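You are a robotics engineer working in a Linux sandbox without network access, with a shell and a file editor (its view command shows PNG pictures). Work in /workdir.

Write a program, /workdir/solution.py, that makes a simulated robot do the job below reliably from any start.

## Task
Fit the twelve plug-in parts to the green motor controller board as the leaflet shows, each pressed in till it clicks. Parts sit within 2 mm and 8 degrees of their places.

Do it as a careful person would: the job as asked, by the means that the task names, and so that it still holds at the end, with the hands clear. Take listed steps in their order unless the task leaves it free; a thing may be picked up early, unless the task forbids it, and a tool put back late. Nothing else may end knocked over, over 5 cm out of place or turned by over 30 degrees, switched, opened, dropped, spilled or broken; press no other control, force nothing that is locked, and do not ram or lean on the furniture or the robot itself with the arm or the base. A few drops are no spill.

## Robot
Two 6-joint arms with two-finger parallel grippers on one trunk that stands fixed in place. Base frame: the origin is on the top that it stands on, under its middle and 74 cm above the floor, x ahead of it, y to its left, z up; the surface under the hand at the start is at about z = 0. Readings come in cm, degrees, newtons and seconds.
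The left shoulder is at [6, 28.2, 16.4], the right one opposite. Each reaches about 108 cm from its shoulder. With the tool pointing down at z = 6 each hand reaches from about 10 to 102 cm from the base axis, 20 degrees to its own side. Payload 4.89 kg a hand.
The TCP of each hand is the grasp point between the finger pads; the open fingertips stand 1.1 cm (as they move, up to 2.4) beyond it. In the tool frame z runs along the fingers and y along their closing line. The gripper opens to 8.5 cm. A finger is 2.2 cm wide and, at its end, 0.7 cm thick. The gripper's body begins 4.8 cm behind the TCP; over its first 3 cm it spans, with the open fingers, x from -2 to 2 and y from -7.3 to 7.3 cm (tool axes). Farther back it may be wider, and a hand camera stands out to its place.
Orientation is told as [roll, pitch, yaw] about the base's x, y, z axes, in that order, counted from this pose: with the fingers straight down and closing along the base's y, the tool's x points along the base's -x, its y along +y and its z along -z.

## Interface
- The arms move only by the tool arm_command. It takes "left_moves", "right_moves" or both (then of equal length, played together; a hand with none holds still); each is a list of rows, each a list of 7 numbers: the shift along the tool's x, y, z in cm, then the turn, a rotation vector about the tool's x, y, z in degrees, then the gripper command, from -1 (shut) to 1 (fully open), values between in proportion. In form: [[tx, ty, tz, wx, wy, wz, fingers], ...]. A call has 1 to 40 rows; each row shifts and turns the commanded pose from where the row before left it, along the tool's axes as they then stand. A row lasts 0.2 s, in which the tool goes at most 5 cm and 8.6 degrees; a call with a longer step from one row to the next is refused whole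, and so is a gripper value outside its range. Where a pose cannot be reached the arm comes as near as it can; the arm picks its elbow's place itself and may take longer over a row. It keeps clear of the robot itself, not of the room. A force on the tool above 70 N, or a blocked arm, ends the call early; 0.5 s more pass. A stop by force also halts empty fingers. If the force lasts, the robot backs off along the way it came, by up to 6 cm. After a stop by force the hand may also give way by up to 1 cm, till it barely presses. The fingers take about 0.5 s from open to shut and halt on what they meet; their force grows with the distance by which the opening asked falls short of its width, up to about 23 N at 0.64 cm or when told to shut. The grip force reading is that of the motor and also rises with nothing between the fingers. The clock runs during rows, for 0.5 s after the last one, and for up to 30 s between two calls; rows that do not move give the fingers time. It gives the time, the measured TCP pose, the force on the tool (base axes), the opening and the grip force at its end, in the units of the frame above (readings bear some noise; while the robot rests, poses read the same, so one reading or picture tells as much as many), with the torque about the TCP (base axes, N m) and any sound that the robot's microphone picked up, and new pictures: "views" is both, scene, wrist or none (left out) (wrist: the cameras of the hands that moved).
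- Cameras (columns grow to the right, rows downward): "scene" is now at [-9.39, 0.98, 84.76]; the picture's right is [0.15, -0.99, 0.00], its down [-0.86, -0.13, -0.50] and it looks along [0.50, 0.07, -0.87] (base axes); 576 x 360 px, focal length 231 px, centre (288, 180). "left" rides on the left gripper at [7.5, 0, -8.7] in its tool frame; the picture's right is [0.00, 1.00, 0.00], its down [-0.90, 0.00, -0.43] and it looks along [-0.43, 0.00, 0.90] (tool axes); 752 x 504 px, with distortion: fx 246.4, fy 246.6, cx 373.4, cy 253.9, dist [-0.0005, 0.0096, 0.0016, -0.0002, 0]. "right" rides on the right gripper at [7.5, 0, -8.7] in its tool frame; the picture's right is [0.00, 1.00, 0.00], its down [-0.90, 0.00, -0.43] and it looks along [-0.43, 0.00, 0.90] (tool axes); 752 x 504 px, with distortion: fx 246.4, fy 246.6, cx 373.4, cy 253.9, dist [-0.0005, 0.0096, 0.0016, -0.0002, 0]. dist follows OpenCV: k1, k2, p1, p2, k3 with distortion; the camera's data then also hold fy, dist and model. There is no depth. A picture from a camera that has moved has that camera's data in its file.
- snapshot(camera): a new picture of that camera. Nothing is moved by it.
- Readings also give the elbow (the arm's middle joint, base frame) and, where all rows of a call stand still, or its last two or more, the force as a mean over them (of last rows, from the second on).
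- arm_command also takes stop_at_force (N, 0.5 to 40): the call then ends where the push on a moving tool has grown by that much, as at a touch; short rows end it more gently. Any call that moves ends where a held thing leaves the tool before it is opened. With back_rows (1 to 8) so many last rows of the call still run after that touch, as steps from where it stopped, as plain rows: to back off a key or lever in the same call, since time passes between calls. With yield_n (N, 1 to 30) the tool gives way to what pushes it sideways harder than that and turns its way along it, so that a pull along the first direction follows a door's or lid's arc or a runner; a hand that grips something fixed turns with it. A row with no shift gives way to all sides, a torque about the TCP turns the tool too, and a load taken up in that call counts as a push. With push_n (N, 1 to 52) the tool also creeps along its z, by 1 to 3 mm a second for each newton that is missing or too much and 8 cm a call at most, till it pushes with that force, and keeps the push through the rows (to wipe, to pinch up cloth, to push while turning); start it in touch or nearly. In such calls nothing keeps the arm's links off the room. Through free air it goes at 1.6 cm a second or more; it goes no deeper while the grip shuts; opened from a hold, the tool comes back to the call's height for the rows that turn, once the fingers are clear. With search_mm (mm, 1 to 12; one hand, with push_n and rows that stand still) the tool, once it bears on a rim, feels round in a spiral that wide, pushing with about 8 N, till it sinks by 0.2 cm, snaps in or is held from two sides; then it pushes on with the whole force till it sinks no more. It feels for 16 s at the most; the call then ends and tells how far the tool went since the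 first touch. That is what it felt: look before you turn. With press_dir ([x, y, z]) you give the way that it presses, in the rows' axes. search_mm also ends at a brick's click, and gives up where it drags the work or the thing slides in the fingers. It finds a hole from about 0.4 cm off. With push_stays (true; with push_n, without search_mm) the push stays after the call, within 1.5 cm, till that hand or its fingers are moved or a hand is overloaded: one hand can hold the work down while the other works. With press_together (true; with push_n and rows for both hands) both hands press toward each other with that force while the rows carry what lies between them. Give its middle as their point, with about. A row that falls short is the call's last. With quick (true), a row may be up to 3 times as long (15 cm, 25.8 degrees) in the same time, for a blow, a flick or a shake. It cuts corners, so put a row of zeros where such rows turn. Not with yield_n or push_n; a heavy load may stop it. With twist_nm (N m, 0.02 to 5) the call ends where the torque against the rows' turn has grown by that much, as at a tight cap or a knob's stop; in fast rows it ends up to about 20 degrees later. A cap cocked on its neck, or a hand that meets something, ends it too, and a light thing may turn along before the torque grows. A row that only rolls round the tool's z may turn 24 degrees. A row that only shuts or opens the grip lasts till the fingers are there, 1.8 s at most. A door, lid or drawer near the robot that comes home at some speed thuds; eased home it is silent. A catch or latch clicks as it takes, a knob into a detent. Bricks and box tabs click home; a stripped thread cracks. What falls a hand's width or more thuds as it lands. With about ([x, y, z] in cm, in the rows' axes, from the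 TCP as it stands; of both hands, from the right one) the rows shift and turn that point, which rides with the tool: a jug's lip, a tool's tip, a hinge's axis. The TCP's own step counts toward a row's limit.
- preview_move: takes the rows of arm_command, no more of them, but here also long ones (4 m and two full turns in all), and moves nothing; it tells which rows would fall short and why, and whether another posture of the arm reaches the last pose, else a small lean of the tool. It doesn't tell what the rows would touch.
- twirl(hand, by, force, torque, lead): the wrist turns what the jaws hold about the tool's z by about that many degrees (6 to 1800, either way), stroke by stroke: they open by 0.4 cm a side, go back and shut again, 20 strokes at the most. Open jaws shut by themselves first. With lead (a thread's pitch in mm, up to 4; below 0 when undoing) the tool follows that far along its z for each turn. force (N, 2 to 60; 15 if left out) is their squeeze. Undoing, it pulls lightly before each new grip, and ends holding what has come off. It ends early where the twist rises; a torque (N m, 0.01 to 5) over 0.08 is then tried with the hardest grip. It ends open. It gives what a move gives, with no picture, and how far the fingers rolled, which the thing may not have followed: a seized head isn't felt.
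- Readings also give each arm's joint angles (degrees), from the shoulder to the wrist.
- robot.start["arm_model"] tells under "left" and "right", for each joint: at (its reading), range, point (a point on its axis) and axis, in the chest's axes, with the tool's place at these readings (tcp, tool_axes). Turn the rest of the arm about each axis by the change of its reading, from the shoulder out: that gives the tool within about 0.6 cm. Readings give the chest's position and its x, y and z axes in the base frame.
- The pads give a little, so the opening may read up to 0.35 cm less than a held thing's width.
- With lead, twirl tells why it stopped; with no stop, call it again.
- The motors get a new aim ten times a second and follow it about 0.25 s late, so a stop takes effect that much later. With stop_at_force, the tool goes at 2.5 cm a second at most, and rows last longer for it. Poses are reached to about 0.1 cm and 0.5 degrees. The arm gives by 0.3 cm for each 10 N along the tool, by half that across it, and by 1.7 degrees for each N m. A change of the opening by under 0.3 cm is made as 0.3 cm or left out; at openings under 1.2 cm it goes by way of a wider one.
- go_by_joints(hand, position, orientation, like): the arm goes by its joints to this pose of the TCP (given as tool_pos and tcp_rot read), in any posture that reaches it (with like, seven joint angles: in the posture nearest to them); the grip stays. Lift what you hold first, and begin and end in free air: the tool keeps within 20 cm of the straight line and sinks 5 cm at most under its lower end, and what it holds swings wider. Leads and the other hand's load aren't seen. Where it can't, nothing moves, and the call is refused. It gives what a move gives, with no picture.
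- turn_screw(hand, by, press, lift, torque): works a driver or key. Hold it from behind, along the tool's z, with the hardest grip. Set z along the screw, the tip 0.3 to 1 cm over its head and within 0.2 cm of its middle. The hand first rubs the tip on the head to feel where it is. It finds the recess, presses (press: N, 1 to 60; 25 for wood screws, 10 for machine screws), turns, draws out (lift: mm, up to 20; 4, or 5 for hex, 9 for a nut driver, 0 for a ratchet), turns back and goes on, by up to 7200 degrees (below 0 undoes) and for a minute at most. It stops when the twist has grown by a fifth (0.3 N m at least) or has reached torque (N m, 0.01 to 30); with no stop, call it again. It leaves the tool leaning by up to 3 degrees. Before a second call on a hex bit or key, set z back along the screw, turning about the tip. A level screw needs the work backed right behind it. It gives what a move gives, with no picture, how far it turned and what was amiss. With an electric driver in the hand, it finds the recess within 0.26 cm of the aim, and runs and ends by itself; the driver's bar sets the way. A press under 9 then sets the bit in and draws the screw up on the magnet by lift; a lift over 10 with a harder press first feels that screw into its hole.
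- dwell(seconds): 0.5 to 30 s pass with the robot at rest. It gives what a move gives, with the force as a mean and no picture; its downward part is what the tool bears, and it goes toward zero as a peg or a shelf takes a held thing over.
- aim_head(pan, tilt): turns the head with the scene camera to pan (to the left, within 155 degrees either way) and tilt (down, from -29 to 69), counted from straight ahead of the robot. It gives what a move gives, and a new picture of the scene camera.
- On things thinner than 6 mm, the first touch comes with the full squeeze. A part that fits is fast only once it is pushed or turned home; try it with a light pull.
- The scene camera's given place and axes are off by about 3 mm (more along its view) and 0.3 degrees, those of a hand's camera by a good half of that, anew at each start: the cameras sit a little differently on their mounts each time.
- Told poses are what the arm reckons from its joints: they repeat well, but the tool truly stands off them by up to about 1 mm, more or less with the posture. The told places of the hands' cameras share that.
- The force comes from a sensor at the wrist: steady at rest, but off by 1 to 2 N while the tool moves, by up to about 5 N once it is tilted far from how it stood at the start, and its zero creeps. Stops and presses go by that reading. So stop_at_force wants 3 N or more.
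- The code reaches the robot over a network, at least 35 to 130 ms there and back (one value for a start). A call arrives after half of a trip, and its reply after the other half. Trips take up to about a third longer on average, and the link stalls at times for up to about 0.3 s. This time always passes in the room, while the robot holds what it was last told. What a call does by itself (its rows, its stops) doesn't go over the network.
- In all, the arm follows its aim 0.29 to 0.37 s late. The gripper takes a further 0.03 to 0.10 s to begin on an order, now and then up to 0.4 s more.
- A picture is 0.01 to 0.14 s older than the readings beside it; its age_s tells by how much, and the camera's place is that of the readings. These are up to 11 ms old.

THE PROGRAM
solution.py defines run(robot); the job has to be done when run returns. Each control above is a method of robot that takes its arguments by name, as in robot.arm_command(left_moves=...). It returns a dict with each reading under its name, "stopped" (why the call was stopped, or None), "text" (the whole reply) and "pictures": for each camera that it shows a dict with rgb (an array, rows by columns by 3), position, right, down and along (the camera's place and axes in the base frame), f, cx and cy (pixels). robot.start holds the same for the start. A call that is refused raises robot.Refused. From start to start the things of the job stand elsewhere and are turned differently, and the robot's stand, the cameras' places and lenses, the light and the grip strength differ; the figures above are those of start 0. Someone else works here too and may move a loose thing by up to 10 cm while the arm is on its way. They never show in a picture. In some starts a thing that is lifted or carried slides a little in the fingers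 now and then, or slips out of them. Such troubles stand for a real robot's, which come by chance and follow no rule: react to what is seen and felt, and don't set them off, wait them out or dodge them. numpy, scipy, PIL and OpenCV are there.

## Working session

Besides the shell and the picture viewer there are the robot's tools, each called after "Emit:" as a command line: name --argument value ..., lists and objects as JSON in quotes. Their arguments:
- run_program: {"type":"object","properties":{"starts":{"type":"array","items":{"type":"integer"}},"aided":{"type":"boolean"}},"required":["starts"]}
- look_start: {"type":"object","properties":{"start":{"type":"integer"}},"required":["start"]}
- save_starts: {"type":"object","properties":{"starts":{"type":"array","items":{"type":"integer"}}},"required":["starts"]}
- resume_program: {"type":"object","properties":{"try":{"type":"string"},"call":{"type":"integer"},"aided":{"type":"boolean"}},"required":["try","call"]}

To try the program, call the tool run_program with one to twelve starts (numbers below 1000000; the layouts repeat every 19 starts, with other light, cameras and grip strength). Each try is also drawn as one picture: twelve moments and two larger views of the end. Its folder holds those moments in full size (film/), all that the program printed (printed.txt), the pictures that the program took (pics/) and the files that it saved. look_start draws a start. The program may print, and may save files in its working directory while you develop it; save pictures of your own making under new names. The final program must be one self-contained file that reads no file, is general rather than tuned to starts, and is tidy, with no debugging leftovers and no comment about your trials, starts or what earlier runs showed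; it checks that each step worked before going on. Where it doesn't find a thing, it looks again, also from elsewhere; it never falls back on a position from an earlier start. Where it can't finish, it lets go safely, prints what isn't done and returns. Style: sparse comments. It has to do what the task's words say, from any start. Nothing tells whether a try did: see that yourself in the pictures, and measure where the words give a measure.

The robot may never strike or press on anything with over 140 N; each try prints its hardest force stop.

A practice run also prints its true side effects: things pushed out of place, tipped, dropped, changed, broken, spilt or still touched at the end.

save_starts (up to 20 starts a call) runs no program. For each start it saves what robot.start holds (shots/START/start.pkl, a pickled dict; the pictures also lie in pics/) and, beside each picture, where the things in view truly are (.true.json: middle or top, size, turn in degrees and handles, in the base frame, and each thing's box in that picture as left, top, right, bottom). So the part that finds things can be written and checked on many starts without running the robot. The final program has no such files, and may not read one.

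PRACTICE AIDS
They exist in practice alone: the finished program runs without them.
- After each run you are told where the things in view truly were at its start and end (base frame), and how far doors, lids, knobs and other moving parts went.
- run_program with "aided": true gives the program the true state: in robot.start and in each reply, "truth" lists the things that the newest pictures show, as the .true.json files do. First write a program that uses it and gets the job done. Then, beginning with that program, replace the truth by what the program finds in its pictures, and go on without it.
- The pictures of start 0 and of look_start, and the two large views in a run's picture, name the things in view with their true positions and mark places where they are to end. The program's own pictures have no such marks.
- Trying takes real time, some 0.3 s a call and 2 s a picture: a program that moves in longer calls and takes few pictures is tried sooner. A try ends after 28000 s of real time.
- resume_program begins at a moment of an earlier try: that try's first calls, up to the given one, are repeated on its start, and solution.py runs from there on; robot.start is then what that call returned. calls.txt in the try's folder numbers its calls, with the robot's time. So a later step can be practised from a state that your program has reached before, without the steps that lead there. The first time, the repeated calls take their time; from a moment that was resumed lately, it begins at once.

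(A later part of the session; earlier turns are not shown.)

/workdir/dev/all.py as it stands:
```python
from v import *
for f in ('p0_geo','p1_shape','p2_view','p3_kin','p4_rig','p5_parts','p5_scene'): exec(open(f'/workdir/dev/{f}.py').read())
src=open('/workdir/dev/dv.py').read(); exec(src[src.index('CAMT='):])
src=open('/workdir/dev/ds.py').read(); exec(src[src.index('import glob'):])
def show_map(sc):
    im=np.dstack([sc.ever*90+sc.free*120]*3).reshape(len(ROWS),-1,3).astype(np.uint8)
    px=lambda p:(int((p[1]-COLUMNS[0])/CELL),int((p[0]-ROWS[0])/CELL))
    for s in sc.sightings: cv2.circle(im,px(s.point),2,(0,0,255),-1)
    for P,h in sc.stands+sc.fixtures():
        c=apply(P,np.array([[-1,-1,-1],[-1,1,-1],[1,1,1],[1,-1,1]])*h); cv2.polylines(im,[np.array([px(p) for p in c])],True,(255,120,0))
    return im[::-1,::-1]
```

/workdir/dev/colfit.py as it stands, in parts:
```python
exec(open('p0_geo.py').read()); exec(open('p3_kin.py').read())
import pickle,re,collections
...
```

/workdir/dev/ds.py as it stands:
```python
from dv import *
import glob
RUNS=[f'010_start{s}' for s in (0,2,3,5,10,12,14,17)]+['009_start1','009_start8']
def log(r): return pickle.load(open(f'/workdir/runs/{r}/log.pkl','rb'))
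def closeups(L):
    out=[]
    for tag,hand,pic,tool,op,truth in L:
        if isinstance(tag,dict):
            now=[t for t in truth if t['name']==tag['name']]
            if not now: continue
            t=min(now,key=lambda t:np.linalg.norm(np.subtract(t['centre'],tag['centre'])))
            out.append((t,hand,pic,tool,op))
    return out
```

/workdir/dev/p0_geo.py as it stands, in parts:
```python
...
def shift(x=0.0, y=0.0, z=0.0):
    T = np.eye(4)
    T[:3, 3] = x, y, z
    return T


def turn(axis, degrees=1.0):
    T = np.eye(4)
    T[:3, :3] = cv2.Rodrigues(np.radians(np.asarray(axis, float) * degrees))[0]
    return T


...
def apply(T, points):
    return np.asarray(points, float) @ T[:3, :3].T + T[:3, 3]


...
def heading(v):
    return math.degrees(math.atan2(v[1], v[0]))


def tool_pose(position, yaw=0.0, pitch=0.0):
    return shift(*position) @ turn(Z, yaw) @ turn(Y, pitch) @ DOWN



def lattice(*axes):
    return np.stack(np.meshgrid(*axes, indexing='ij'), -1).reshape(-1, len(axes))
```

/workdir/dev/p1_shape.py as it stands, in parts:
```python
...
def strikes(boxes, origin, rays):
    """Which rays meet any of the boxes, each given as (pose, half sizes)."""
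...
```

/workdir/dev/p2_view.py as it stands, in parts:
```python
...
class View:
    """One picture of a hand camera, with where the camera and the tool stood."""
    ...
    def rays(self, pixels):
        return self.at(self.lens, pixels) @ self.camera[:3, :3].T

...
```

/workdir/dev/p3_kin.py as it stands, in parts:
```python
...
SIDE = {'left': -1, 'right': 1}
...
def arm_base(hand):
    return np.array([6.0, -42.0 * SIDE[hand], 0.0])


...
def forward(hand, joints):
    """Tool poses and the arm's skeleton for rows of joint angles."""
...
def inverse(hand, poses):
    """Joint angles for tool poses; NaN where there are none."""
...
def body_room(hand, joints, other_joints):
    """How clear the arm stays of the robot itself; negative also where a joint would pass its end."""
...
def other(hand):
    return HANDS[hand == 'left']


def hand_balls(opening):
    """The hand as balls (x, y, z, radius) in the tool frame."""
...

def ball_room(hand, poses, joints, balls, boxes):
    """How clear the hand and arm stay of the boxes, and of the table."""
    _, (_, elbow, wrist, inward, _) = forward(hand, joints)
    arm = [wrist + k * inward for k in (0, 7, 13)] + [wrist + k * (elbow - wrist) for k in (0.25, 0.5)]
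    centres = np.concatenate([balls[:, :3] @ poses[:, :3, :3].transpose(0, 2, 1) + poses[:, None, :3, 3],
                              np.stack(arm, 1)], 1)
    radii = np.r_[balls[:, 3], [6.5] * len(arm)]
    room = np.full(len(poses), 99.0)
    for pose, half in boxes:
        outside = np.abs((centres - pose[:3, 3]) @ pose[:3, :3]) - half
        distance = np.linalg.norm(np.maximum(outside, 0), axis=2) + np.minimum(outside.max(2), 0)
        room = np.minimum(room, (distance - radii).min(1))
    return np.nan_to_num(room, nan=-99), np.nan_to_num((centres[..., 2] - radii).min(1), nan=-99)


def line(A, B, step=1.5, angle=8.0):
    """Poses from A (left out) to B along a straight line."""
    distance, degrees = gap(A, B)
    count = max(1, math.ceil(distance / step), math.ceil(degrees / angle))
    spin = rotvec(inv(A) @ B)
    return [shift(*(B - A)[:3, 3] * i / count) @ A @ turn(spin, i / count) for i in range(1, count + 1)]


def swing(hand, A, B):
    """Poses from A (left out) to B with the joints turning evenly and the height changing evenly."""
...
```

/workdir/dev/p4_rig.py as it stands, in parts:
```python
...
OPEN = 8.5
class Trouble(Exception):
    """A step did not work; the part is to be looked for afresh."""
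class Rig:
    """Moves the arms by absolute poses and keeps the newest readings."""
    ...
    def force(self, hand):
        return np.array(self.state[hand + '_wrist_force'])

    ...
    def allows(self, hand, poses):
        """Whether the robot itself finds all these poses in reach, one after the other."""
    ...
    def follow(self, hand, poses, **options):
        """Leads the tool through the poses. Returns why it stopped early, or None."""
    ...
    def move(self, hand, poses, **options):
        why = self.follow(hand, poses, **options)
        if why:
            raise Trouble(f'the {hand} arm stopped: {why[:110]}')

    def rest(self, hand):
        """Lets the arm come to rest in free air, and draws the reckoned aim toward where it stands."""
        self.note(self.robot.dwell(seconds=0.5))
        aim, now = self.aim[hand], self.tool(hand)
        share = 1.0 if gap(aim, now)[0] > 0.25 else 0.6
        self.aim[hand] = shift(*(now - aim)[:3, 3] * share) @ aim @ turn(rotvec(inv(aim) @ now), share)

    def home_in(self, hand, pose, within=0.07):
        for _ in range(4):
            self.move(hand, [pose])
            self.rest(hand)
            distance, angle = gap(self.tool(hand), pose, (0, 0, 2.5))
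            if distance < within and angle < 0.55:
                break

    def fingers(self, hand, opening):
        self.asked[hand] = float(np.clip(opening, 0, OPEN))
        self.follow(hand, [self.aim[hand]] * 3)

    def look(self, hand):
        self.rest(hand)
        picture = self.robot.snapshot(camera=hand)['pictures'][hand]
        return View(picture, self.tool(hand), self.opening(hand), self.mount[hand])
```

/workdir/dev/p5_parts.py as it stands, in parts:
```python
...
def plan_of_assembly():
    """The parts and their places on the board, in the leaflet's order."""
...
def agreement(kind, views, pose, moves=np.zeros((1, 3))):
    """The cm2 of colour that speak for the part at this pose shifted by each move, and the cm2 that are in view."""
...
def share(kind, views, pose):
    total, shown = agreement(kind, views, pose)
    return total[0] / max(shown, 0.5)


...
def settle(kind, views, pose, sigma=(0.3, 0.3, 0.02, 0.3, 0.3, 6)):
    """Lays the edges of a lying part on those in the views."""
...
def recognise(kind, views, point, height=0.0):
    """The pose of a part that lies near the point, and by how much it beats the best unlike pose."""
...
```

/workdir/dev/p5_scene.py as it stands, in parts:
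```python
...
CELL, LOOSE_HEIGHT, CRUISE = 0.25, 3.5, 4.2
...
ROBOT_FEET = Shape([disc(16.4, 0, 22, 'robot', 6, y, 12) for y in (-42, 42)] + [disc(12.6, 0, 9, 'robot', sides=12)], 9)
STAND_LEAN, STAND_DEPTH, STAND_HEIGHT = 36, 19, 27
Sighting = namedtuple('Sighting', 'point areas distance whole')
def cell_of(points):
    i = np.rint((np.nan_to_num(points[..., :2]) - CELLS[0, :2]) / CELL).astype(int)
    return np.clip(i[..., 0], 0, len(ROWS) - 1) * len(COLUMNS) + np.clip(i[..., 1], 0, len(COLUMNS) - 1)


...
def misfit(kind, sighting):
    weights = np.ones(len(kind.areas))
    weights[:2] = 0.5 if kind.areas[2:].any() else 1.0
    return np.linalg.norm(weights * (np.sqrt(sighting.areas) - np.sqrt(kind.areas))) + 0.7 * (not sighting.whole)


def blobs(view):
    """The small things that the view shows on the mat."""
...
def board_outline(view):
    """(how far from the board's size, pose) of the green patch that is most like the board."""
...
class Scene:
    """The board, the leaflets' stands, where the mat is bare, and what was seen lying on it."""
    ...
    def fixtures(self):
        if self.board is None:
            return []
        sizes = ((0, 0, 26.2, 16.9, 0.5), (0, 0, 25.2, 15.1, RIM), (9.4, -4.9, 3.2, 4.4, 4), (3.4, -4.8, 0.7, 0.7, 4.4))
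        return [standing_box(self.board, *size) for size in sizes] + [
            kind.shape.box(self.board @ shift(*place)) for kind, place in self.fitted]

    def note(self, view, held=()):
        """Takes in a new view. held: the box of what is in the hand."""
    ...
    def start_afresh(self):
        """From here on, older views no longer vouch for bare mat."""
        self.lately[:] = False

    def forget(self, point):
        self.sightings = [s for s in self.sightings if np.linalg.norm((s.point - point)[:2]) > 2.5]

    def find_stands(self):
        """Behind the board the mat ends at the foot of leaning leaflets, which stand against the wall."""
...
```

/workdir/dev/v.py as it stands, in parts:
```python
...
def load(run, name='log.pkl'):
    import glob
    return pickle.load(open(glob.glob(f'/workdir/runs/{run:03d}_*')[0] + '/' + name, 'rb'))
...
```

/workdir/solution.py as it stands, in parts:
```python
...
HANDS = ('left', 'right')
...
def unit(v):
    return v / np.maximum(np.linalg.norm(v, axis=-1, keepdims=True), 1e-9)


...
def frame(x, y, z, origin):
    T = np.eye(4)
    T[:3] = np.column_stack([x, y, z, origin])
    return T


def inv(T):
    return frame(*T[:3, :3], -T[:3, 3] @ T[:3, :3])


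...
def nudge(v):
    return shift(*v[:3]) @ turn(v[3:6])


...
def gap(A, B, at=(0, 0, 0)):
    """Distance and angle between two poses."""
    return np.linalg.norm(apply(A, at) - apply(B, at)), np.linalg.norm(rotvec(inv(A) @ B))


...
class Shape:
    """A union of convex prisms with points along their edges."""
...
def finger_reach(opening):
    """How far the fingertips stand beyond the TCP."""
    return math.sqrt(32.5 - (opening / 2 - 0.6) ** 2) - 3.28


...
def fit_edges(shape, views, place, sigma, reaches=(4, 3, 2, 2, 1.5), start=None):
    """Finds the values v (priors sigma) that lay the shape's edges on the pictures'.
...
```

View /workdir/pics/a.png

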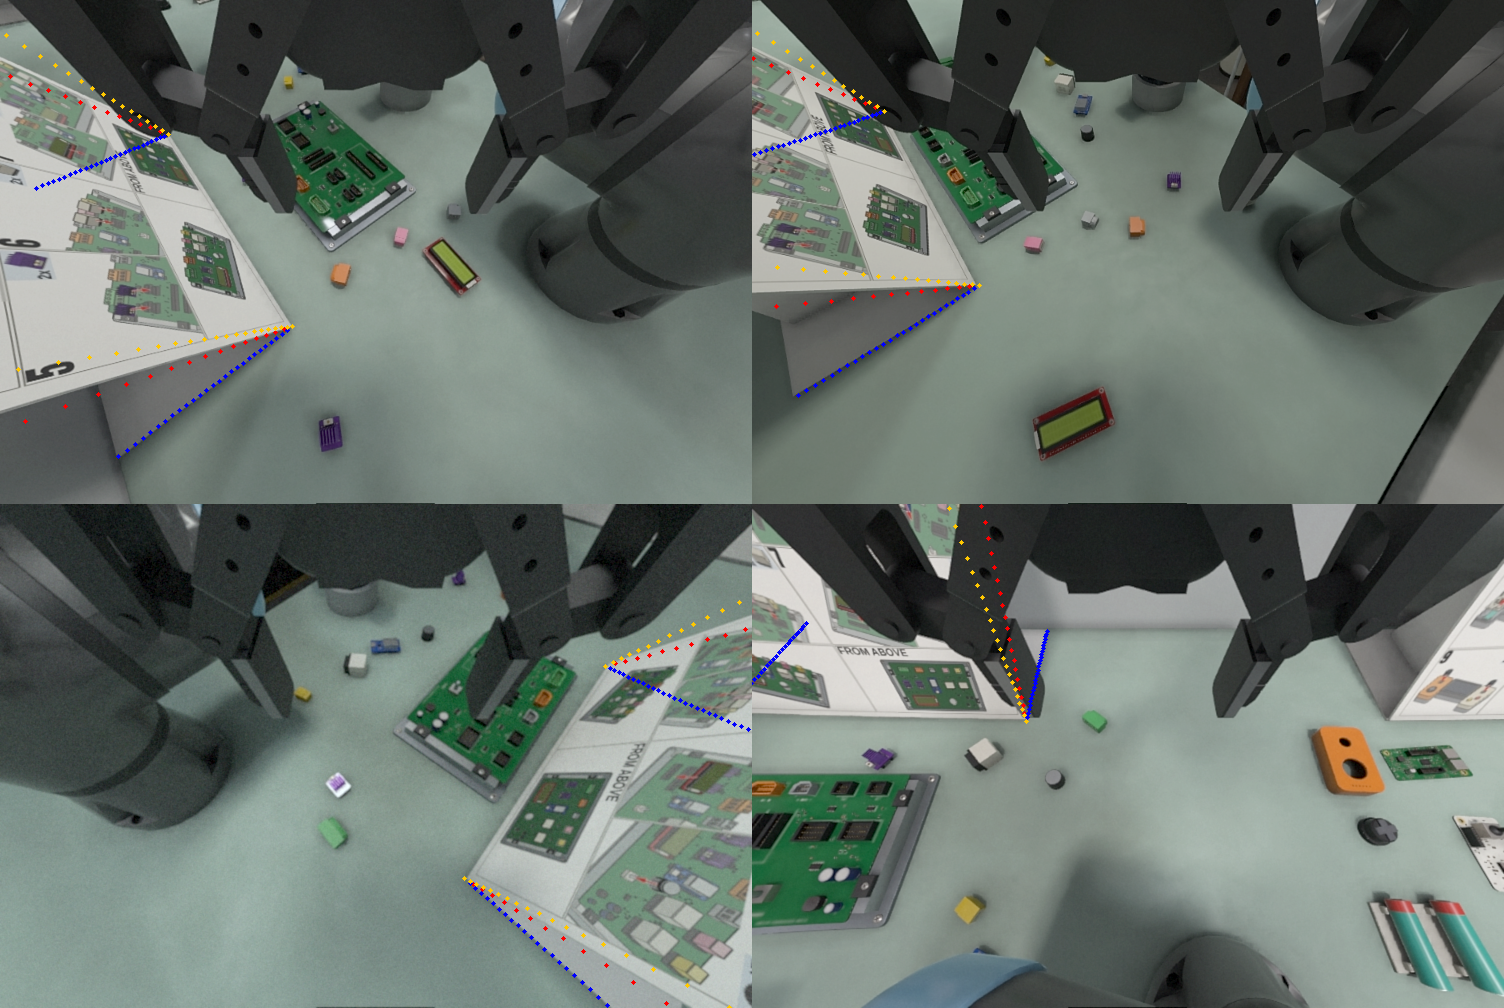

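```bash
cd /workdir/dev; cat > t2.py <<'E'
from all import *
CAL=pickle.load(open('cal.pkl','rb'))
for r,i,us in (('010_start10',3,[(2,402),(100,376),(200,350)]),('010_start12',3,[(2,288),(100,286)])):
    l=log(r)[i]; v=View(l[2],l[3],l[4],CAL[r][1][l[1]]); t=[x for x in log(r)[0][5] if x['name']=='leaflet'][0]
    T=inv(shift(*t['centre'][:2],0)@turn(Z,t['yaw']+90)); e=apply(T,v.eye)
    for u in us:
        d=T[:3,:3]@v.rays(np.array([751-u[0],503-u[1]])); p=e+d*(21-e[1])/d[1]; print(p.round(1),np.degrees(np.arctan2(p[0]+9.65,p[2])).round(1))
L=log('009_start8'); A,B=L[21][3],L[22][3]; print(inverse('left',[A,B]).round())
T=shift(55,-2.6,0)
for lean,th in ((36,5),(27,9)):
  box=[(T @ shift(-9.7, 0, 0) @ turn(Y, lean) @ shift(th, 0, 15.4), np.array([th, 21, 15.4]))]
  for reach,a in ((40,.9),(33,.5),(52,1.1),(33,0)):
    hub=arm_base('left')+reach*np.array([math.cos(a),-math.sin(a),0])
    for lift in (4,12):
        H=tool_pose(hub+(5+lift)*Z,heading(hub-arm_base('left'))); S=[shift(z=5+lift-A[2,3])@A,H,shift(z=lift)@B]
        P=swing('left',S[0],S[1])+swing('left',S[1],S[2]); print(lean,reach,lift,ball_room('left',np.array(P),inverse('left',P),hand_balls(8.5),box)[0].min().round(1),end=' | ')
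  P=swing('left',A,B); print('direct',ball_room('left',np.array(P),inverse('left',P),hand_balls(8.5),box)[0].min().round(1))
E
python t2.py; grep -n "" ../runs/009_start8/calls.txt | sed -n 92,104p
```

```text
[-0.7 21.  17.2] 27.4
[-2.  21.  14.5] 27.7
[-4.6 21.   9.5] 28.1
[-2.3 21.  14. ] 27.7
[-4.4 21.  10.2] 27.4
[[ 61.  38.  80. 118.  90. -99.]
 [ 68.  29.  99. 128.  84. -92.]]
36 40 4 9.3 | 36 40 12 14.2 | 36 33 4 3.2 | 36 33 12 8.3 | 36 52 4 12.4 | 36 52 12 17.1 | 36 33 4 -3.6 | 36 33 12 1.4 | direct 17.0
27 40 4 8.8 | 27 40 12 12.6 | 27 33 4 2.0 | 27 33 12 6.1 | 27 52 4 12.1 | 27 52 12 15.8 | 27 33 4 -5.5 | 27 33 12 -1.6 | direct 15.6
92:92 124.1 s preview_move
93:93 130.7 s arm_command
94:94 131.8 s dwell
95:95 131.8 s snapshot
96:96 132.0 s preview_move
97:97 137.1 s arm_command
98:98 138.2 s dwell
99:99 138.3 s snapshot
100:100 138.4 s preview_move
101:101 144.6 s arm_command
102:102 144.7 s preview_move
103:103 153.5 s arm_command
104:104 155.7 s arm_command
```

```bash
cd /workdir/dev; sed -i 's/STAND_LEAN, STAND_DEPTH, STAND_HEIGHT = 36, 19, 27/STAND_LEAN, STAND_DEPTH, STAND_HEIGHT = 27, 19, 27/' p5_scene.py
python - <<'E'
s=open('p3_kin.py').read()
a=s.index('def ball_room'); b=s.index('def line(')
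s=s[:a]+'''def place_balls(hand, poses, joints, balls):
    """Centres and radii of the balls of the hand, and of some for the wrist and forearm, at each pose."""
    _, (_, elbow, wrist, inward, _) = forward(hand, joints)
    arm = [wrist + k * inward for k in (0, 7, 13)] + [wrist + k * (elbow - wrist) for k in (0.2, 0.4, 0.6)]
    centres = np.concatenate([balls[:, :3] @ poses[:, :3, :3].transpose(0, 2, 1) + poses[:, None, :3, 3],
                              np.stack(arm, 1)], 1)
    return np.nan_to_num(centres), np.r_[balls[:, 3], [6.5] * len(arm)]


def box_rooms(centres, radii, boxes):
    """For each pose and box, how clear the balls stay of it."""
    rooms = []
    for pose, half in boxes:
        outside = np.abs((centres - pose[:3, 3]) @ pose[:3, :3]) - half
        distance = np.linalg.norm(np.maximum(outside, 0), axis=2) + np.minimum(outside.max(2), 0)
        rooms.append((distance - radii).min(1))
    return np.column_stack(rooms)


'''+s[b:]
open('p3_kin.py','w').write(s)
s=open('p4_rig.py').read()
s=s.replace('''    def fingers(self''','''    def feel(self, hand, way, force, step=0.08):
        """Moves along the way (base axes) till the push has grown by the force. Returns whether it has."""
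        why = self.follow(hand, line(self.aim[hand], shift(*way) @ self.aim[hand], step), stop_at_force=force)
        if why: print('   feel:', why[:100], self.force(hand), self.tool(hand)[2, 3].round(2), self.heard)  # dev
        return why is not None

    def fingers(self''')
s=s.replace('''        return View(picture''','''        self.last_picture = picture  # dev
        return View(picture''')
open('p4_rig.py','w').write(s)
E
cat > p6_move.py <<'E'

# ---------------------------------------------------------------- getting about

PARKINGS = (-60, -110, -150, -15, 30)
CLOSE_LOOKS = ((-6, 5.8, 1.5), (0, 8, 1.5), (-25, 8.5, 0), (0, 12, 0), (-30, 16, -4))
WIDE_LOOKS = ((0, 15, 3), (0, 21, 3), (-25, 18, -5))


def parked(angle):
    return np.array([angle, -25.0, 98.0, 73.0, 90.0, 0.0])


def raised(pose, height):
    return shift(z=max(0.0, height - pose[2, 3])) @ pose


def with_load(balls, points):
    return np.vstack([balls, np.column_stack([points, np.zeros(len(points))])])


def lowest(pose, balls):
    return (apply(pose, balls[:, :3])[:, 2] - balls[:, 3]).min()


def above(pose, balls):
    """The pose lifted till the balls are clear of whatever may lie on the table."""
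    return shift(z=max(0.0, CRUISE - lowest(pose, balls))) @ pose


class Pilot:
    """Plans and makes moves that keep clear of the robot and of what is known of the table."""

    def __init__(self, rig, scene):
        self.rig, self.scene = rig, scene
        self.hand = HANDS[1]

    def parking_for(self, hand, poses):
        """The parking angle of the other arm that gives these poses room, the present one if it will do."""
        joints = inverse(hand, poses)
        now = self.rig.joints(other(hand))[0]
        angles = sorted(PARKINGS, key=lambda a: (abs(a - now) > 3, PARKINGS.index(a)))
        rooms = [min(body_room(hand, joints, parked(a)).min(), 4.0) for a in angles]
        return angles[int(np.argmax(rooms))], max(rooms)

    def slack(self, hand, poses, balls, distances=None):
        """For each pose, the room it has beyond what is needed; with distances, also to loose things."""
        poses, scene = np.array(poses), self.scene
        joints = inverse(hand, poses)
        centres, radii = place_balls(hand, poses, joints, balls)
        slacks = [body_room(hand, joints, None) - 1.2, box_rooms(centres, radii, scene.stands).min(1) - 1.0]
        if scene.board is not None:
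            slacks.append(box_rooms(centres, radii, scene.fixtures()).min(1) - 0.25)
        if distances is not None:
            over = np.maximum(centres[..., 2] - LOOSE_HEIGHT, 0)
            slacks.append((np.hypot(np.maximum(distances[cell_of(centres)], 0), over) - radii).min(1) - 0.25)
        return np.min(slacks, 0)

    def effort(self, hand, poses):
        """How awkward it is to bring this hand to each pose."""
        joints = inverse(hand, poses)
        reach = np.linalg.norm(np.array(poses)[:, :3, 3] - arm_base(hand), axis=1)
        return np.nan_to_num(np.abs(joints - self.rig.joints(hand)).max(1) / 90 + np.abs(joints[:, 5]) / 250
                             + np.abs(reach - 42) / 12 + (hand != self.hand), nan=99)

    def route(self, hand, goal, load=()):
        """A way to the goal: up, across and down. load holds the points of what is carried (tool frame)."""
        rig, scene = self.rig, self.scene
        start, boxes = rig.aim[hand], scene.stands + scene.fixtures()
        balls = with_load(hand_balls(rig.opening(hand)), np.reshape(load, (-1, 3)))
        wanted = np.r_[0.3, CRUISE - 0.1, [3.0] * len(scene.stands), [0.7] * (len(boxes) - len(scene.stands))]

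        def rooms(poses):
            joints = inverse(hand, poses)
            if not np.abs(np.diff(joints, axis=0)).max(initial=0) < 40:
                return np.full(len(wanted), -99.0)
            centres, radii = place_balls(hand, np.array(poses), joints, balls)
            return np.r_[body_room(hand, joints, rig.joints(other(hand))).min(), (centres[..., 2] - radii).min(),
                         box_rooms(centres, radii, boxes).min(0)]

        needed = np.minimum(np.minimum(rooms([start]), rooms([goal])) - 0.15, wanted)
        hubs = [None] + [arm_base(hand) + reach * np.array([math.cos(a), SIDE[hand] * math.sin(a), 0])
                         for reach, a in ((40, 0.9), (33, 0.5), (45, 1.2), (33, 0.0), (26, 0.8))]
        low = min(start[2, 3], goal[2, 3])
        for lift, hub in itertools.product((0, 0.7, 1.5, 2.5, 4, 6, 9, 13, 20, 30), hubs):
            if hub is not None and lift not in (1.5, 4, 13, 30):
                continue
            stops = [raised(start, low + lift), raised(goal, low + lift)]
            if hub is not None:
                stops.insert(1, tool_pose(hub + (low + lift) * Z, heading(hub - arm_base(hand))))
            for way in (swing, lambda _, a, b: line(a, b, 3.0)):
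                across = [stops[0]] + [pose for a, b in zip(stops, stops[1:]) for pose in way(hand, a, b)]
                path = line(start, stops[0]) + across[1:] + line(stops[-1], goal)
                if (rooms([start] + path) >= needed).all():
                    room = rooms(across)
                    if room[1] >= wanted[1] and (room[2:] >= 0.7).all() and rig.allows(hand, path):
                        return path
        return None

    def go(self, hand, goal, load=()):
        path = self.route(hand, goal, load)
        if path is None:
            return False
        self.rig.move(hand, path)
        return True

    def park(self, hand, angle=PARKINGS[0]):
        if np.abs(self.rig.joints(hand) - parked(angle)).max() < 3:
            return True
        return self.go(hand, forward(hand, parked(angle))[0][0])

    def make_way(self, hand, poses, empty=True):
        """Parks the other arm where it leaves room for these poses."""
        angle, room = self.parking_for(hand, poses)
        self.hand = hand
        return room > 0.8 and (self.park(other(hand), angle)
                               or (empty and self.park(hand) and self.park(other(hand), angle)))

    def bring(self, hand, pose, opening, then=()):
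        """Brings an empty hand to the pose, with room to go on to the poses in then. Returns whether it could."""
        if not self.make_way(hand, [pose, *then]):
            return False
        if opening < self.rig.asked[hand] - 0.01:
            if self.rig.aim[hand][2, 3] < CRUISE + 2.5:
                self.rig.move(hand, [raised(self.rig.aim[hand], CRUISE + 2.5)])
            self.rig.fingers(hand, opening)
        if not self.go(hand, pose):
            return False
        if opening > self.rig.asked[hand] + 0.01:
            self.rig.fingers(hand, opening)
        return True

    def look(self, hand, held=()):
        view = self.rig.look(hand)
        self.scene.note(view, held)
        return view

    def look_at(self, point, taken=(), stances=CLOSE_LOOKS):
        """Takes a view of the point, from another side than the views already taken."""
        poses = [shift(point[0], point[1], point[2] - 1 + height) @ turn(Z, yaw) @ tool_pose((past, 0, 0), 0, pitch)
                 for pitch, height, past in stances for yaw in range(-180, 180, 20)]
        eyes = np.array([apply(pose, (7.5, 0, -8.7)) for pose in poses])
        cost = np.repeat(np.arange(len(stances)), 18) + sum(
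            8 * np.maximum(unit((eyes - point)[:, :2]) @ unit((view.eye - point)[:2]) + 0.2, 0) for view in taken)
        if self.scene.board is not None and point[2] < PCB:
            cost = cost + [3 * strikes(self.scene.fixtures(), eye, (point * (1, 1, 0) - eye)[None])[0] for eye in eyes]
        options = [(c, hand, pose) for hand in HANDS for c, slack, pose in zip(
            cost + self.effort(hand, poses), self.slack(hand, poses, hand_balls(OPEN)), poses) if slack > 0.6]
        for _, hand, pose in sorted(options, key=lambda option: option[0])[:40]:
            if self.bring(hand, pose, OPEN):
                return self.look(hand)
        raise Trouble('found no place to look from')
E
cat > p7_grasp.py <<'E'

# ---------------------------------------------------------------- grips and places

PLAY, MOST_TILT = 1.1, 56
# tool: its pose in the part's frame. up: the part's direction that is to point up when it is put down; None: fit it.
Grip = namedtuple('Grip', 'hand tool width up')


class Part:
    """A part as it was seen lying."""

    def __init__(self, kind, pose, views):
        self.kind, self.pose, self.views = kind, pose, views

    @property
    def centre(self):
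        return apply(self.pose, self.kind.shape.middle)

    @property
    def up(self):
        return self.pose[2, :3]


def angle_between(a, b):
    return math.degrees(math.acos(np.clip(a @ b, -1, 1)))


def pinch(tip, closing, along, width):
    return frame(np.cross(closing, along), closing, along, tip - along * finger_reach(width))


def fitting_grips(kind):
    """(rank, tool pose, width) of the grips from straight above with which the part can be fitted."""
    axes = [(rank, twin[:3, :3] @ axis * side, width, tip) for rank, (axis, width, tip) in enumerate(kind.holds)
            for side in (1, -1) for twin in (kind.symmetry[:12:2] if len(kind.symmetry) > 2 else kind.symmetry[:1])]
    return [(rank, pinch(np.array(tip), axis, -Z, width), width) for rank, axis, width, tip in axes]


def turning_grips(part):
    """(cost, tool pose, width, new up) of grips that let the part be put down more upright, or at least elsewhere."""
    kind, up = part.kind, part.up
    corners, body = kind.shape.corners, Shape(kind.shape.solids[:1], 9).middle
    lean = angle_between(up, Z)
    axes = [X, Y] if abs(up[2]) > 0.97 else [unit(np.cross(up, Z))] + [Z] * int(abs(up[2]) < 0.1)
    grips = []
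    for closing in [side * axis for axis in axes for side in (1, -1)]:
        level = unit(up - closing * (up @ closing))
        extent = corners @ closing
        centre = body + closing * ((extent.max() + extent.min()) / 2 - body @ closing)
        turns = [0.0]
        for goal in [(rest @ twin)[2, :3] for rest in kind.rests for twin in kind.symmetry]:
            by = math.degrees(math.atan2(np.cross(level, goal) @ closing, level @ goal))
            if abs(goal @ closing) < 0.15 and angle_between(goal, Z) < lean - 15 and 0 < by < 126:
                turns.append(round(min(by, 2 * MOST_TILT - 2)))
        for by, tilt in itertools.product(set(turns), (0, 20, 35, 45, 55)):
            if abs(tilt - by) > MOST_TILT:
                continue
            along, new_up = (turn(closing, a)[:3, :3] @ level * s for a, s in ((tilt, -1), (by, 1)))
            tip = centre + 0.6 * along
            for side, slant in [(level, tilt), (new_up, tilt - by)] * 4:
                height = 1.1 * abs(math.sin(math.radians(slant))) + 0.2 + (corners @ side).min()
                tip = tip + side * max(0.0, height - tip @ side)
            if np.ptp(extent) < OPEN - 0.6 and (tip - centre) @ along > -0.65:
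                cost = angle_between(new_up, Z) / 8 + (abs(tilt - by / 2 - 2) + 10 * (by == 0) * tilt / 20) / 25
                grips.append((cost, pinch(tip, closing, along, np.ptp(extent)), np.ptp(extent), new_up))
    return grips


def spread(width):
    return min(width + PLAY, OPEN)


class Planner:
    """Chooses how to take a part, and where to put it down."""

    def __init__(self, pilot):
        self.pilot, self.scene = pilot, pilot.scene

    def open_spots(self, hand, kind, origin, distances, count=14):
        """(cost, point) of some bare places where this hand works with ease, near the origin if it can be."""
        steps = np.arange(-45, 46, 2.5)
        points = lattice(steps, steps, [0.0]) + origin * (1, 1, 0)
        room = np.minimum(distances[cell_of(points)], box_rooms(
            points[:, None], 0.0, self.scene.fixtures() + self.scene.stands).min(1))
        for sighting in self.scene.sightings:
            if np.linalg.norm((sighting.point - origin)[:2]) > 2.5:
                room = np.minimum(room, np.linalg.norm((points - sighting.point)[:, :2], axis=1) - 1)
        room -= np.linalg.norm(kind.shape.size[:2]) / 2
        reach = np.linalg.norm(points - arm_base(hand), axis=1)
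        cost = (np.linalg.norm((points - origin)[:, :2], axis=1) / 6 + 0.7 * np.maximum(4.5 - room, 0)
                + np.maximum(np.abs(reach - 45) - 15, 0) / 3 + np.maximum(22 - points[:, 0], 0) / 2)
        spots = []
        for i in np.argsort(cost):
            if room[i] > 1.8 and all(np.linalg.norm(points[i] - p) > 2 + len(spots) / 2 for _, p in spots):
                spots.append((cost[i], points[i]))
                if len(spots) == count:
                    break
        return spots

    def set_downs(self, kind, grip, spots, distances):
        """(cost, tool pose) of the ways to put the gripped part on one of the spots, best first."""
        x = unit(np.cross(X if abs(grip.up[0]) < 0.9 else Y, grip.up))
        pose = inv(frame(x, np.cross(grip.up, x), grip.up, kind.shape.middle))
        balls = hand_balls(spread(grip.width))
        tool = pose @ grip.tool
        height = max(-apply(pose, kind.shape.corners)[:, 2].min(), 0.1 - lowest(tool, hand_balls(grip.width)))
        if not spots or height + apply(pose, kind.shape.corners)[:, 2].min() > 0.5:
            return []
        poses = [shift(*point + height * Z) @ turn(Z, yaw) @ tool for _, point in spots for yaw in range(0, 360, 30)]
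        slack = self.pilot.slack(grip.hand, poses, balls, distances)
        cost = np.repeat([c for c, _ in spots], 12) + self.pilot.effort(grip.hand, poses) + np.maximum(1.5 - slack, 0)
        return [(cost[i], poses[i]) for i in np.argsort(cost) if slack[i] > 0]

    def fits_with(self, kind, grip, seat):
        """Whether the hand, gripping so, has room at the part's seat."""
        poses = [shift(z=lift) @ seat @ grip.tool for lift in (0, 2.5)]
        balls = hand_balls(spread(grip.width) - 0.3)
        balls = balls[apply(poses[0], balls[:, :3])[:, 2] > RIM + 0.8]
        return self.pilot.slack(grip.hand, poses, balls).min() > 0 and self.pilot.parking_for(grip.hand, poses)[1] > 1.2

    def grips(self, part, seat):
        """The grips that have room, best first."""
        kind, pilot, distances = part.kind, self.pilot, self.scene.distances(part)
        shapes = turning_grips(part)
        if part.up[2] > 0.97:
            shapes = [(20 + c, *rest) for c, *rest in shapes] + [
                (2 * rank + extra, tool, width, up) for rank, tool, width in fitting_grips(kind)
                for extra, up in ((0, None), (15, Z))]
        options = []
        for hand, (cost, tool, width, up) in itertools.product(HANDS, shapes):
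            pose, balls = part.pose @ tool, hand_balls(spread(width))
            slack = pilot.slack(hand, [pose, above(pose, balls)], balls, distances).min()
            if slack > 0:
                cost += pilot.effort(hand, [pose])[0] + 2 * max(0.0, 0.8 - slack)
                options.append((cost, Grip(hand, tool, width, up)))
        spots = {hand: self.open_spots(hand, kind, part.centre, distances) for hand in HANDS}
        for _, grip in sorted(options, key=lambda option: option[0]):
            if pilot.parking_for(grip.hand, [part.pose @ grip.tool])[1] > 1.2 and (
                    self.fits_with(kind, grip, seat) if grip.up is None
                    else self.set_downs(kind, grip, spots[grip.hand], distances)):
                yield grip
E
cat > p8_job.py <<'E'

# ---------------------------------------------------------------- the job

PRESS = 34.0


class Job:
    def __init__(self, robot):
        self.rig, self.scene = Rig(robot), Scene()
        self.pilot = Pilot(self.rig, self.scene)
        self.planner = Planner(self.pilot)
        self.plan = plan_of_assembly()
        self.kinds = list(dict.fromkeys(kind for kind, _, _ in self.plan))
        self.grip = None

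    # ---- getting to know the table

    def survey(self):
        rig, scene, pilot = self.rig, self.scene, self.pilot
        for hand in HANDS:
            rig.move(hand, [raised(rig.aim[hand], STAND_HEIGHT + 6)])
            pilot.park(hand)
        views = []
        for hand in HANDS:
            side = -SIDE[hand]
            for x, y, yaw, pitch in ((30, 40, 0, -12), (28, 14, 0, -8), (26, 14, -140, 0), (32, 28, 170, 0)):
                if pilot.bring(hand, tool_pose((x, side * y, STAND_HEIGHT + 5), side * yaw, pitch), OPEN):
                    views.append(pilot.look(hand))
        error, board = min((board_outline(view) for view in views), key=lambda found: found[0])
        if error > 3:
            raise Trouble('the board was not found')
        scene.board = board
        scene.find_stands()
        self.measure_board()
        scene.sightings = []
        for view in views:
            scene.note(view)

    def measure_board(self):
        """Finds the board's pose, and how each hand's camera sits on its mount, from close views."""
        rig, scene = self.rig, self.scene
        shots = []
        for hand in HANDS[::-1]:
            for height, yaw, back in ((15, 0, 0), (10, 90, 0), (10, -90, 0), (10, 0, 2), (13, 150, 3)):
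                pose = tool_pose(scene.board[:3, 3] + (-back, 0, height), yaw)
                if self.pilot.slack(hand, [pose], hand_balls(OPEN))[0] > 1.5 and self.pilot.bring(hand, pose, OPEN):
                    shots.append((hand, self.pilot.look(hand)))
        if not shots:
            raise Trouble('the board cannot be looked at')
        views = [view for _, view in shots]

        def attempt(rough):
            def board(v):
                return rough @ nudge([*v[:3], 0, 0, v[3]])

            def place(v, i):
                mount = v[4:16].reshape(2, 6)[HANDS.index(shots[i][0])]
                return inv(views[i].camera @ nudge(mount) @ shift(*v[16 + 3 * i:19 + 3 * i])) @ board(v)

            sigma = [0.5, 0.5, 0.03, 2] + [0.2, 0.2, 0.2, 0.25, 0.25, 0.25] * 2 + [0.03] * 3 * len(views)
            v, support = fit_edges(BOARD, views, place, sigma, (8, 8, 6, 4, 3, 2, 2, 1.5))
            return support, board(v), v[4:16].reshape(2, 6)

        support, scene.board, mounts = max((attempt(scene.board @ turn(Z, a)) for a in (0, 180)), key=lambda a: a[0])
        print('board', len(shots), round(support, 2), scene.board[:3, 3].round(2), round(heading(scene.board[:3, 0]), 2), mounts.round(2).tolist())  # dev
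        if support < 0.25:
            raise Trouble('the board was not made out')
        rig.mount = {hand: nudge(mount) for hand, mount in zip(HANDS, mounts)}

    # ---- finding a part

    def likeliest(self, kind, tried, limit):
        def cost(sighting):
            aside = np.linalg.norm(sighting.point - self.scene.board[:3, 3])
            rival = min(misfit(k, sighting) for k in self.kinds)
            return (misfit(kind, sighting) / math.sqrt(kind.areas.sum()) + 0.5 * (misfit(kind, sighting) - rival)
                    + max(0.0, aside - 50) / 15)

        fresh = [s for s in self.scene.sightings if all(np.linalg.norm(s.point - point) > 2 for point in tried)]
        best = min(fresh, key=cost, default=None)
        return best if best is not None and cost(best) < limit else None

    def locate(self, kind, last_seen):
        """Examines the likely things in turn; where none is the part, looks about, farther and farther."""
        tried = []
        vantages = lattice([8, 22, 36, 50], self.scene.board[1, 3] + np.arange(-40, 41, 20), [1.0])
        vantages = [last_seen] + sorted(vantages, key=lambda point: np.linalg.norm(point - last_seen))
        for count, vantage in enumerate([None] + vantages):
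            if vantage is not None:
                try:
                    self.scene.start_afresh()
                    self.pilot.look_at(vantage, stances=WIDE_LOOKS)
                except Trouble:
                    continue
            while sighting := self.likeliest(kind, tried, min(0.6 + 0.05 * count, 1.2)):
                tried.append(sighting.point)
                last_seen[:] = sighting.point
                part = self.examine(kind, sighting.point)
                if part:
                    return part
        raise Trouble(f'no {kind.name} was found')

    def examine(self, kind, point):
        """Looks at a thing from several sides till its pose is plain. None if it is not of this kind, or gone."""
        views, part = [], None
        self.scene.start_afresh()
        for _ in range(5):
            try:
                view = self.pilot.look_at(point, views)
            except Trouble:
                return part
            near = [s for s in blobs(view) if np.linalg.norm(s.point - point) < 2.2]
            if near and not views:
                point = min(near, key=lambda s: misfit(kind, s)).point
            views.append(view)
            pose, margin = recognise(kind, views, point)
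            print('  look', self.pilot.hand, point.round(1), 'up', pose[2, :3].round(1), 'margin', round(margin, 1), [round(share(kind, [v], pose), 2) for v in views])  # dev
            if min(share(kind, [v], pose) for v in views) < 0.35:
                return None
            if len(views) == 1 and not kind.areas[2:].any():
                rivals = [k for k in self.kinds if k is not kind and not k.areas[2:].any()]
                if any(agreement(k, views, recognise(k, views, point)[0])[0] > agreement(kind, views, pose)[0] + 0.4
                       for k in rivals):
                    return None
            part = Part(kind, pose, views)
            point = part.centre
            if len(views) > 1 and margin > 0.3 * math.sqrt(kind.areas.sum()):
                break
        return part

    # ---- holding a part

    def pick(self, part, seat):
        """Takes the part with the best grip that can be reached, and lifts it."""
        rig, pilot, kind = self.rig, self.pilot, part.kind
        for grip in itertools.islice(self.planner.grips(part, seat), 12):
            hand, opening, pose = grip.hand, spread(grip.width), part.pose @ grip.tool
            hover = above(pose, hand_balls(opening))
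            onward = [pose] + ([seat @ grip.tool] if grip.up is None else [])
            if pilot.parking_for(hand, onward)[1] < 1.2:
                onward = [pose]
            if pilot.bring(hand, hover, opening, onward) and rig.allows(hand, line(hover, pose)):
                break
        else:
            raise Trouble(f'no way to take the {kind.name}')
        view = pilot.look(hand)
        print('  pick', hand, 'tilt', round(angle_between(pose[:3, 2], -Z)), 'w', round(grip.width, 2), 'to', grip.up if grip.up is None else grip.up.round(1), 'share', round(share(kind, [view], part.pose), 2))  # dev
        settled = settle(kind, [view], part.pose)[0]
        if gap(settled, part.pose, kind.shape.middle)[0] > 0.3 or share(kind, [view], part.pose) < 0.35:
            raise Trouble(f'the {kind.name} has moved')
        part.views.append(view)
        part.pose = settle(kind, part.views, part.pose)[0]
        pose = part.pose @ grip.tool
        rig.move(hand, [shift(z=hover[2, 3] - pose[2, 3]) @ pose])
        if rig.feel(hand, (0, 0, pose[2, 3] + 0.3 - rig.aim[hand][2, 3]), 6, 0.4):
            raise Trouble('the fingers met something on the way down')
        rig.move(hand, [pose], stop_at_force=6)
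        rig.rest(hand)
        self.grip = grip._replace(tool=inv(part.pose) @ rig.tool(hand))
        self.grip.tool[:3, 3] += self.grip.tool[:3, 1] * ((grip.tool - self.grip.tool)[:3, 3] @ grip.tool[:3, 1])
        self.grip.tool[:3, :3] = grip.tool[:3, :3]
        rig.fingers(hand, 0)
        self.check_hold(kind)
        self.scene.forget(part.centre)
        rig.move(hand, [above(rig.aim[hand], self.laden(kind))])
        self.sight_held(kind)

    def check_hold(self, kind):
        print('  width', self.rig.opening(self.grip.hand), round(self.grip.width, 2))  # dev
        if not -0.4 < self.rig.opening(self.grip.hand) - self.grip.width < 0.25:
            raise Trouble(f'the {kind.name} is not in the fingers as it should be')

    def load(self, kind):
        return apply(inv(self.grip.tool), kind.shape.corners)

    def laden(self, kind):
        return with_load(hand_balls(self.grip.width), self.load(kind))

    def sight_held(self, kind):
        """Looks how the part sits in the fingers. Returns the view."""
        hand = self.grip.hand
        view = self.pilot.look(hand, [kind.shape.box(self.rig.aim[hand] @ inv(self.grip.tool), 0.4)])
        expected = view.tool @ inv(self.grip.tool)
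        x, y, z = view.tool[:3, :3].T
        centre = view.tool.copy()
        centre[:3, 3] = apply(expected, kind.shape.middle)

        def moved(v):
            return centre @ nudge(v) @ inv(centre) @ expected

        v, support = fit_edges(kind.shape, [view], lambda v, i: inv(view.camera) @ moved(v),
                               [0.12, 0.06, 0.06, 0.7, 2, 0.7])
        print('  held', v.round(2), round(support, 2), round(share(kind, [view], moved(v)), 2))  # dev
        self.keep(kind, view, moved(v), 'held')  # dev
        self.grip = self.grip._replace(tool=inv(moved(v)) @ view.tool)
        return view

    def put_down(self, kind, origin, distances):
        """Sets the held part on a bare spot, turned as the grip intends or else as it hangs. Returns where."""
        rig, pilot, hand = self.rig, self.pilot, self.grip.hand
        spots = self.planner.open_spots(hand, kind, origin, distances)
        hanging = -self.grip.tool[:3, 2]
        rests = sorted(((rest @ twin)[2, :3] for rest in kind.rests for twin in kind.symmetry), key=lambda up: -up @ hanging)
        for up in [self.grip.up] * (self.grip.up is not None) + rests[:2] + [hanging]:
            for _, pose in self.planner.set_downs(kind, self.grip._replace(up=up), spots, distances)[:10]:
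                hover = above(pose, self.laden(kind))
                if (pilot.make_way(hand, [hover, pose], empty=False) and pilot.go(hand, hover, self.load(kind))
                        and rig.allows(hand, line(hover, pose))):
                    if not rig.feel(hand, (0, 0, pose[2, 3] + 0.4 - hover[2, 3]), 5, 0.4):
                        rig.feel(hand, (0, 0, -0.65), 3.5)
                    point = apply(rig.tool(hand) @ inv(self.grip.tool), kind.shape.middle)
                    print('  put', point.round(2), 'tilt', round(angle_between(pose[:3, 2], -Z)), 'dz', (rig.tool(hand)[2, 3] - pose[2, 3]).round(2))  # dev
                    self.let_go()
                    self.scene.sightings.append(Sighting(point, kind.areas, 0.0, True))
                    return point
        raise Trouble(f'found no place to put the {kind.name} down')

    def let_go(self, play=PLAY):
        hand, self.grip = self.grip.hand, None
        self.rig.fingers(hand, self.rig.opening(hand) + play)
        self.rig.move(hand, [shift(z=0.3) @ above(self.rig.aim[hand], hand_balls(self.rig.asked[hand]))])

    # ---- fitting a part

    def seat_seen(self, view, place, kind):
        """The part's seat as this view shows it, from the edges of the board round about."""
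        solids = BOARD.solids + [(outline + at[:2], low + at[2], high + at[2], paint)
                                 for k, at in self.scene.fitted for outline, low, high, paint in k.shape.solids]
        nearby = Shape([s for s in solids if s[3] == 'board' or np.linalg.norm(s[0].mean(0) - place[:2]) < 9], 0.15)
        view = copy.copy(view)
        view.blockers = [kind.shape.box(view.tool @ inv(self.grip.tool), 0.12)]
        seat = self.scene.board @ shift(*place)
        v, support = fit_edges(nearby, [view], lambda v, i: inv(view.camera) @ seat @ nudge(v) @ shift(*-place),
                               [0.1, 0.1, 0.05, 0.1, 0.1, 0.3])
        print('  seat', v.round(2), round(support, 2))  # dev
        return seat @ nudge(v) if support > 0.15 else seat

    def insert(self, kind, place):
        rig, pilot, hand = self.rig, self.pilot, self.grip.hand
        seat = self.scene.board @ shift(*place)
        entry = (4.4 if kind.seat > RIM else RIM) - kind.seat
        hover = shift(z=max(entry + 0.8, CRUISE + 0.1 - kind.seat)) @ seat @ self.grip.tool
        if not (pilot.make_way(hand, [hover, seat @ self.grip.tool], empty=False) and pilot.go(hand, hover, self.load(kind))):
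            raise Trouble(f'no way to bring the {kind.name} to its socket')
        for _ in range(2):
            view = self.sight_held(kind)
            seat = self.seat_seen(view, place, kind)
            ready = shift(z=entry + 0.4) @ seat @ self.grip.tool
            rig.home_in(hand, ready)
        print('  ready', (inv(seat) @ rig.tool(hand) @ inv(self.grip.tool))[:3, 3].round(2))  # dev
        rig.heard = ''
        rig.feel(hand, (0, 0, -entry - 0.7), 5)
        print('  in', (inv(seat) @ rig.tool(hand) @ inv(self.grip.tool))[:3, 3].round(2), rig.force(hand))  # dev
        for _ in range(8):
            if rig.heard or rig.force(hand)[2] > PRESS: break
            rig.feel(hand, (0, 0, -0.6), 8)
            print('  push', (inv(seat) @ rig.tool(hand) @ inv(self.grip.tool))[:3, 3].round(2), rig.force(hand), rig.heard)  # dev
        self.let_go(0.8)
        self.scene.fitted.append((kind, place))

    def assemble(self, kind, place):
        last_seen = self.scene.board[:3, 3] + Z
        for _ in range(5):
            try:
                part = self.locate(kind, last_seen)
                distances = self.scene.distances(part)
                self.pick(part, self.scene.board @ shift(*place))
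                if self.grip.up is None:
                    self.insert(kind, place)
                    return True
                last_seen[:] = self.put_down(kind, part.centre, distances)
            except Trouble as trouble:
                print(trouble)
                if self.grip:
                    self.let_go()
        return False

    def keep(self, kind, view, pose, tag):  # dev
        KEPT.append((tag, kind.name, self.rig.last_picture, view.tool, self.rig.opening(self.pilot.hand), self.rig.mount[self.pilot.hand], pose, self.rig.state.get('truth')))  # dev


KEPT = []  # dev
def run(robot):
    job = Job(robot)
    try:  # dev
        job.survey()
        for kind, x, y in job.plan:
            print(kind.name, job.rig.state['time_s'])  # dev
            job.assemble(kind, np.array([x, y, kind.seat]))
        job.pilot.park(job.pilot.hand)
    finally:  # dev
        import pickle; pickle.dump(KEPT, open('kept.pkl', 'wb'))  # dev
        print('.' * 2500)  # dev
E
cat > build.py <<'E'
import sys,re
src=''.join(open(f'/workdir/dev/{f}.py').read() for f in ('p0_geo','p1_shape','p2_view','p3_kin','p4_rig','p5_parts','p5_scene','p6_move','p7_grasp','p8_job'))
if 'final' in sys.argv:
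    src=''.join(l for l in src.splitlines(True) if not l.rstrip().endswith('# dev'))
    src=re.sub(r'\n{4,}','\n\n\n',src)
open('/workdir/solution.py','w').write(src); compile(src,'s','exec'); print(len(src.splitlines()),'lines')
E
python build.py; python -m pyflakes ../solution.py 2>/dev/null | head
```

```text
1497 lines
```

Emit:
run_program --starts '[0]' --aided true

```text
start 0: the program crashed; ended at 193 s after 105 calls; force stops 0; side effects: none; picture: runs/011_start0/film.png
truly, at the start (base frame, cm): green terminal block middle [50.9, 3.6, 0.7], turned 44.0 degrees; orange terminal block middle [44.2, 28.6, 0.7], turned -98.0 degrees; pink fuse middle [26.3, 30.6, 0.7], turned -111.0 degrees; yellow fuse middle [36.0, -30.4, 0.7], turned 143.0 degrees; white relay middle [48.3, 19.9, 1.1], turned -148.0 degrees; white relay middle [24.3, -6.0, 1.1], turned 97.0 degrees; purple motor driver middle [20.2, -22.4, 1.1], turned 134.0 degrees; purple motor driver middle [23.4, 35.5, 1.1], turned 108.0 degrees; blue processor module middle [47.0, -33.9, 0.8], turned 17.0 degrees; red display module middle [35.8, 24.9, 0.9], turned 78.0 degrees; black knob middle [25.7, -28.1, 0.9], turned 109.0 degrees; leaflet middle [64.5, 3.2, 13.3], turned -91.0 degrees
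truly, at the end (base frame, cm): green terminal block middle [50.9, 3.6, 0.7], turned 44.0 degrees; orange terminal block middle [44.2, 28.6, 0.7], turned -98.0 degrees; grey terminal block middle [20.4, 18.5, 0.7], turned -28.0 degrees; pink fuse middle [26.3, 30.6, 0.7], turned -111.0 degrees; yellow fuse middle [36.0, -30.4, 0.7], turned 143.0 degrees; white relay middle [48.3, 19.9, 1.1], turned -148.0 degrees; white relay middle [24.3, -6.0, 1.1], turned 97.0 degrees; purple motor driver middle [20.2, -22.4, 1.1], turned 134.0 degrees; blue processor module middle [47.0, -33.9, 0.8], turned 17.0 degrees; red display module middle [35.8, 24.9, 0.9], turned 78.0 degrees; black knob middle [25.7, -28.1, 0.9], turned 109.0 degrees; teal lithium cell middle [28.8, -65.8, 1.3], turned -90.0 degrees; teal lithium cell middle [28.8, -70.2, 1.3], turned -90.0 degrees; cream cell rest middle [28.8, -68.0, 0.5], turned -90.0 degrees; orange grip cover middle [47.8, -67.0, 1.0], turned -93.0 degrees; leaflet middle [64.5, 3.2, 13.3], turned -91.0 degrees
.........................................................................................................................................................................................................................................................................................................................................................................................................................................................................................................................................................................................................................................................................................................................................................................................................................................................................................................................................................................................................................
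Traceback (most recent call last):
  File "solution.py", line 1493, in run
    job.assemble(kind, np.array([x, y, kind.seat]))
    ~~~~~~~~~~~~^^^^^^^^^^^^^^^^^^^^^^^^^^^^^^^^^^^
  File "solution.py", line 1471, in assemble
    self.pick(part, self.scene.board @ shift(*place))
    ~~~~~~~~~^^^^^^^^^^^^^^^^^^^^^^^^^^^^^^^^^^^^^^^^
  File "solution.py", line 1340, in pick
    for grip in itertools.islice(self.planner.grips(part, seat), 12):
                ~~~~~~~~~~~~~~~~^^^^^^^^^^^^^^^^^^^^^^^^^^^^^^^^^^^^
  File "solution.py", line 1187, in grips
    shapes = turning_grips(part)
  File "solution.py", line 1105, in turning_grips
    corners, body = kind.shape.corners, Shape(kind.shape.solids[:1], 9).middle
                                        ~~~~~^^^^^^^^^^^^^^^^^^^^^^^^^^
  File "solution.py", line 115, in __init__
    self.points, self.tangents, self.face_a, self.face_b = (edges[:, i:i + 3] for i in (0, 3, 6, 9))
    ^^^^^^^^^^^^^^^^^^^^^^^^^^^^^^^^^^^^^^^^^^^^^^^^^^^^
  File "solution.py", line 115, in <genexpr>
    self.points, self.tangents, self.face_a, self.face_b = (edges[:, i:i + 3] for i in (0, 3, 6, 9))
                                                            ~~~~~^^^^^^^^^^^^
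IndexError: too many indices for array: array is 1-dimensional, but 2 were indexed
```

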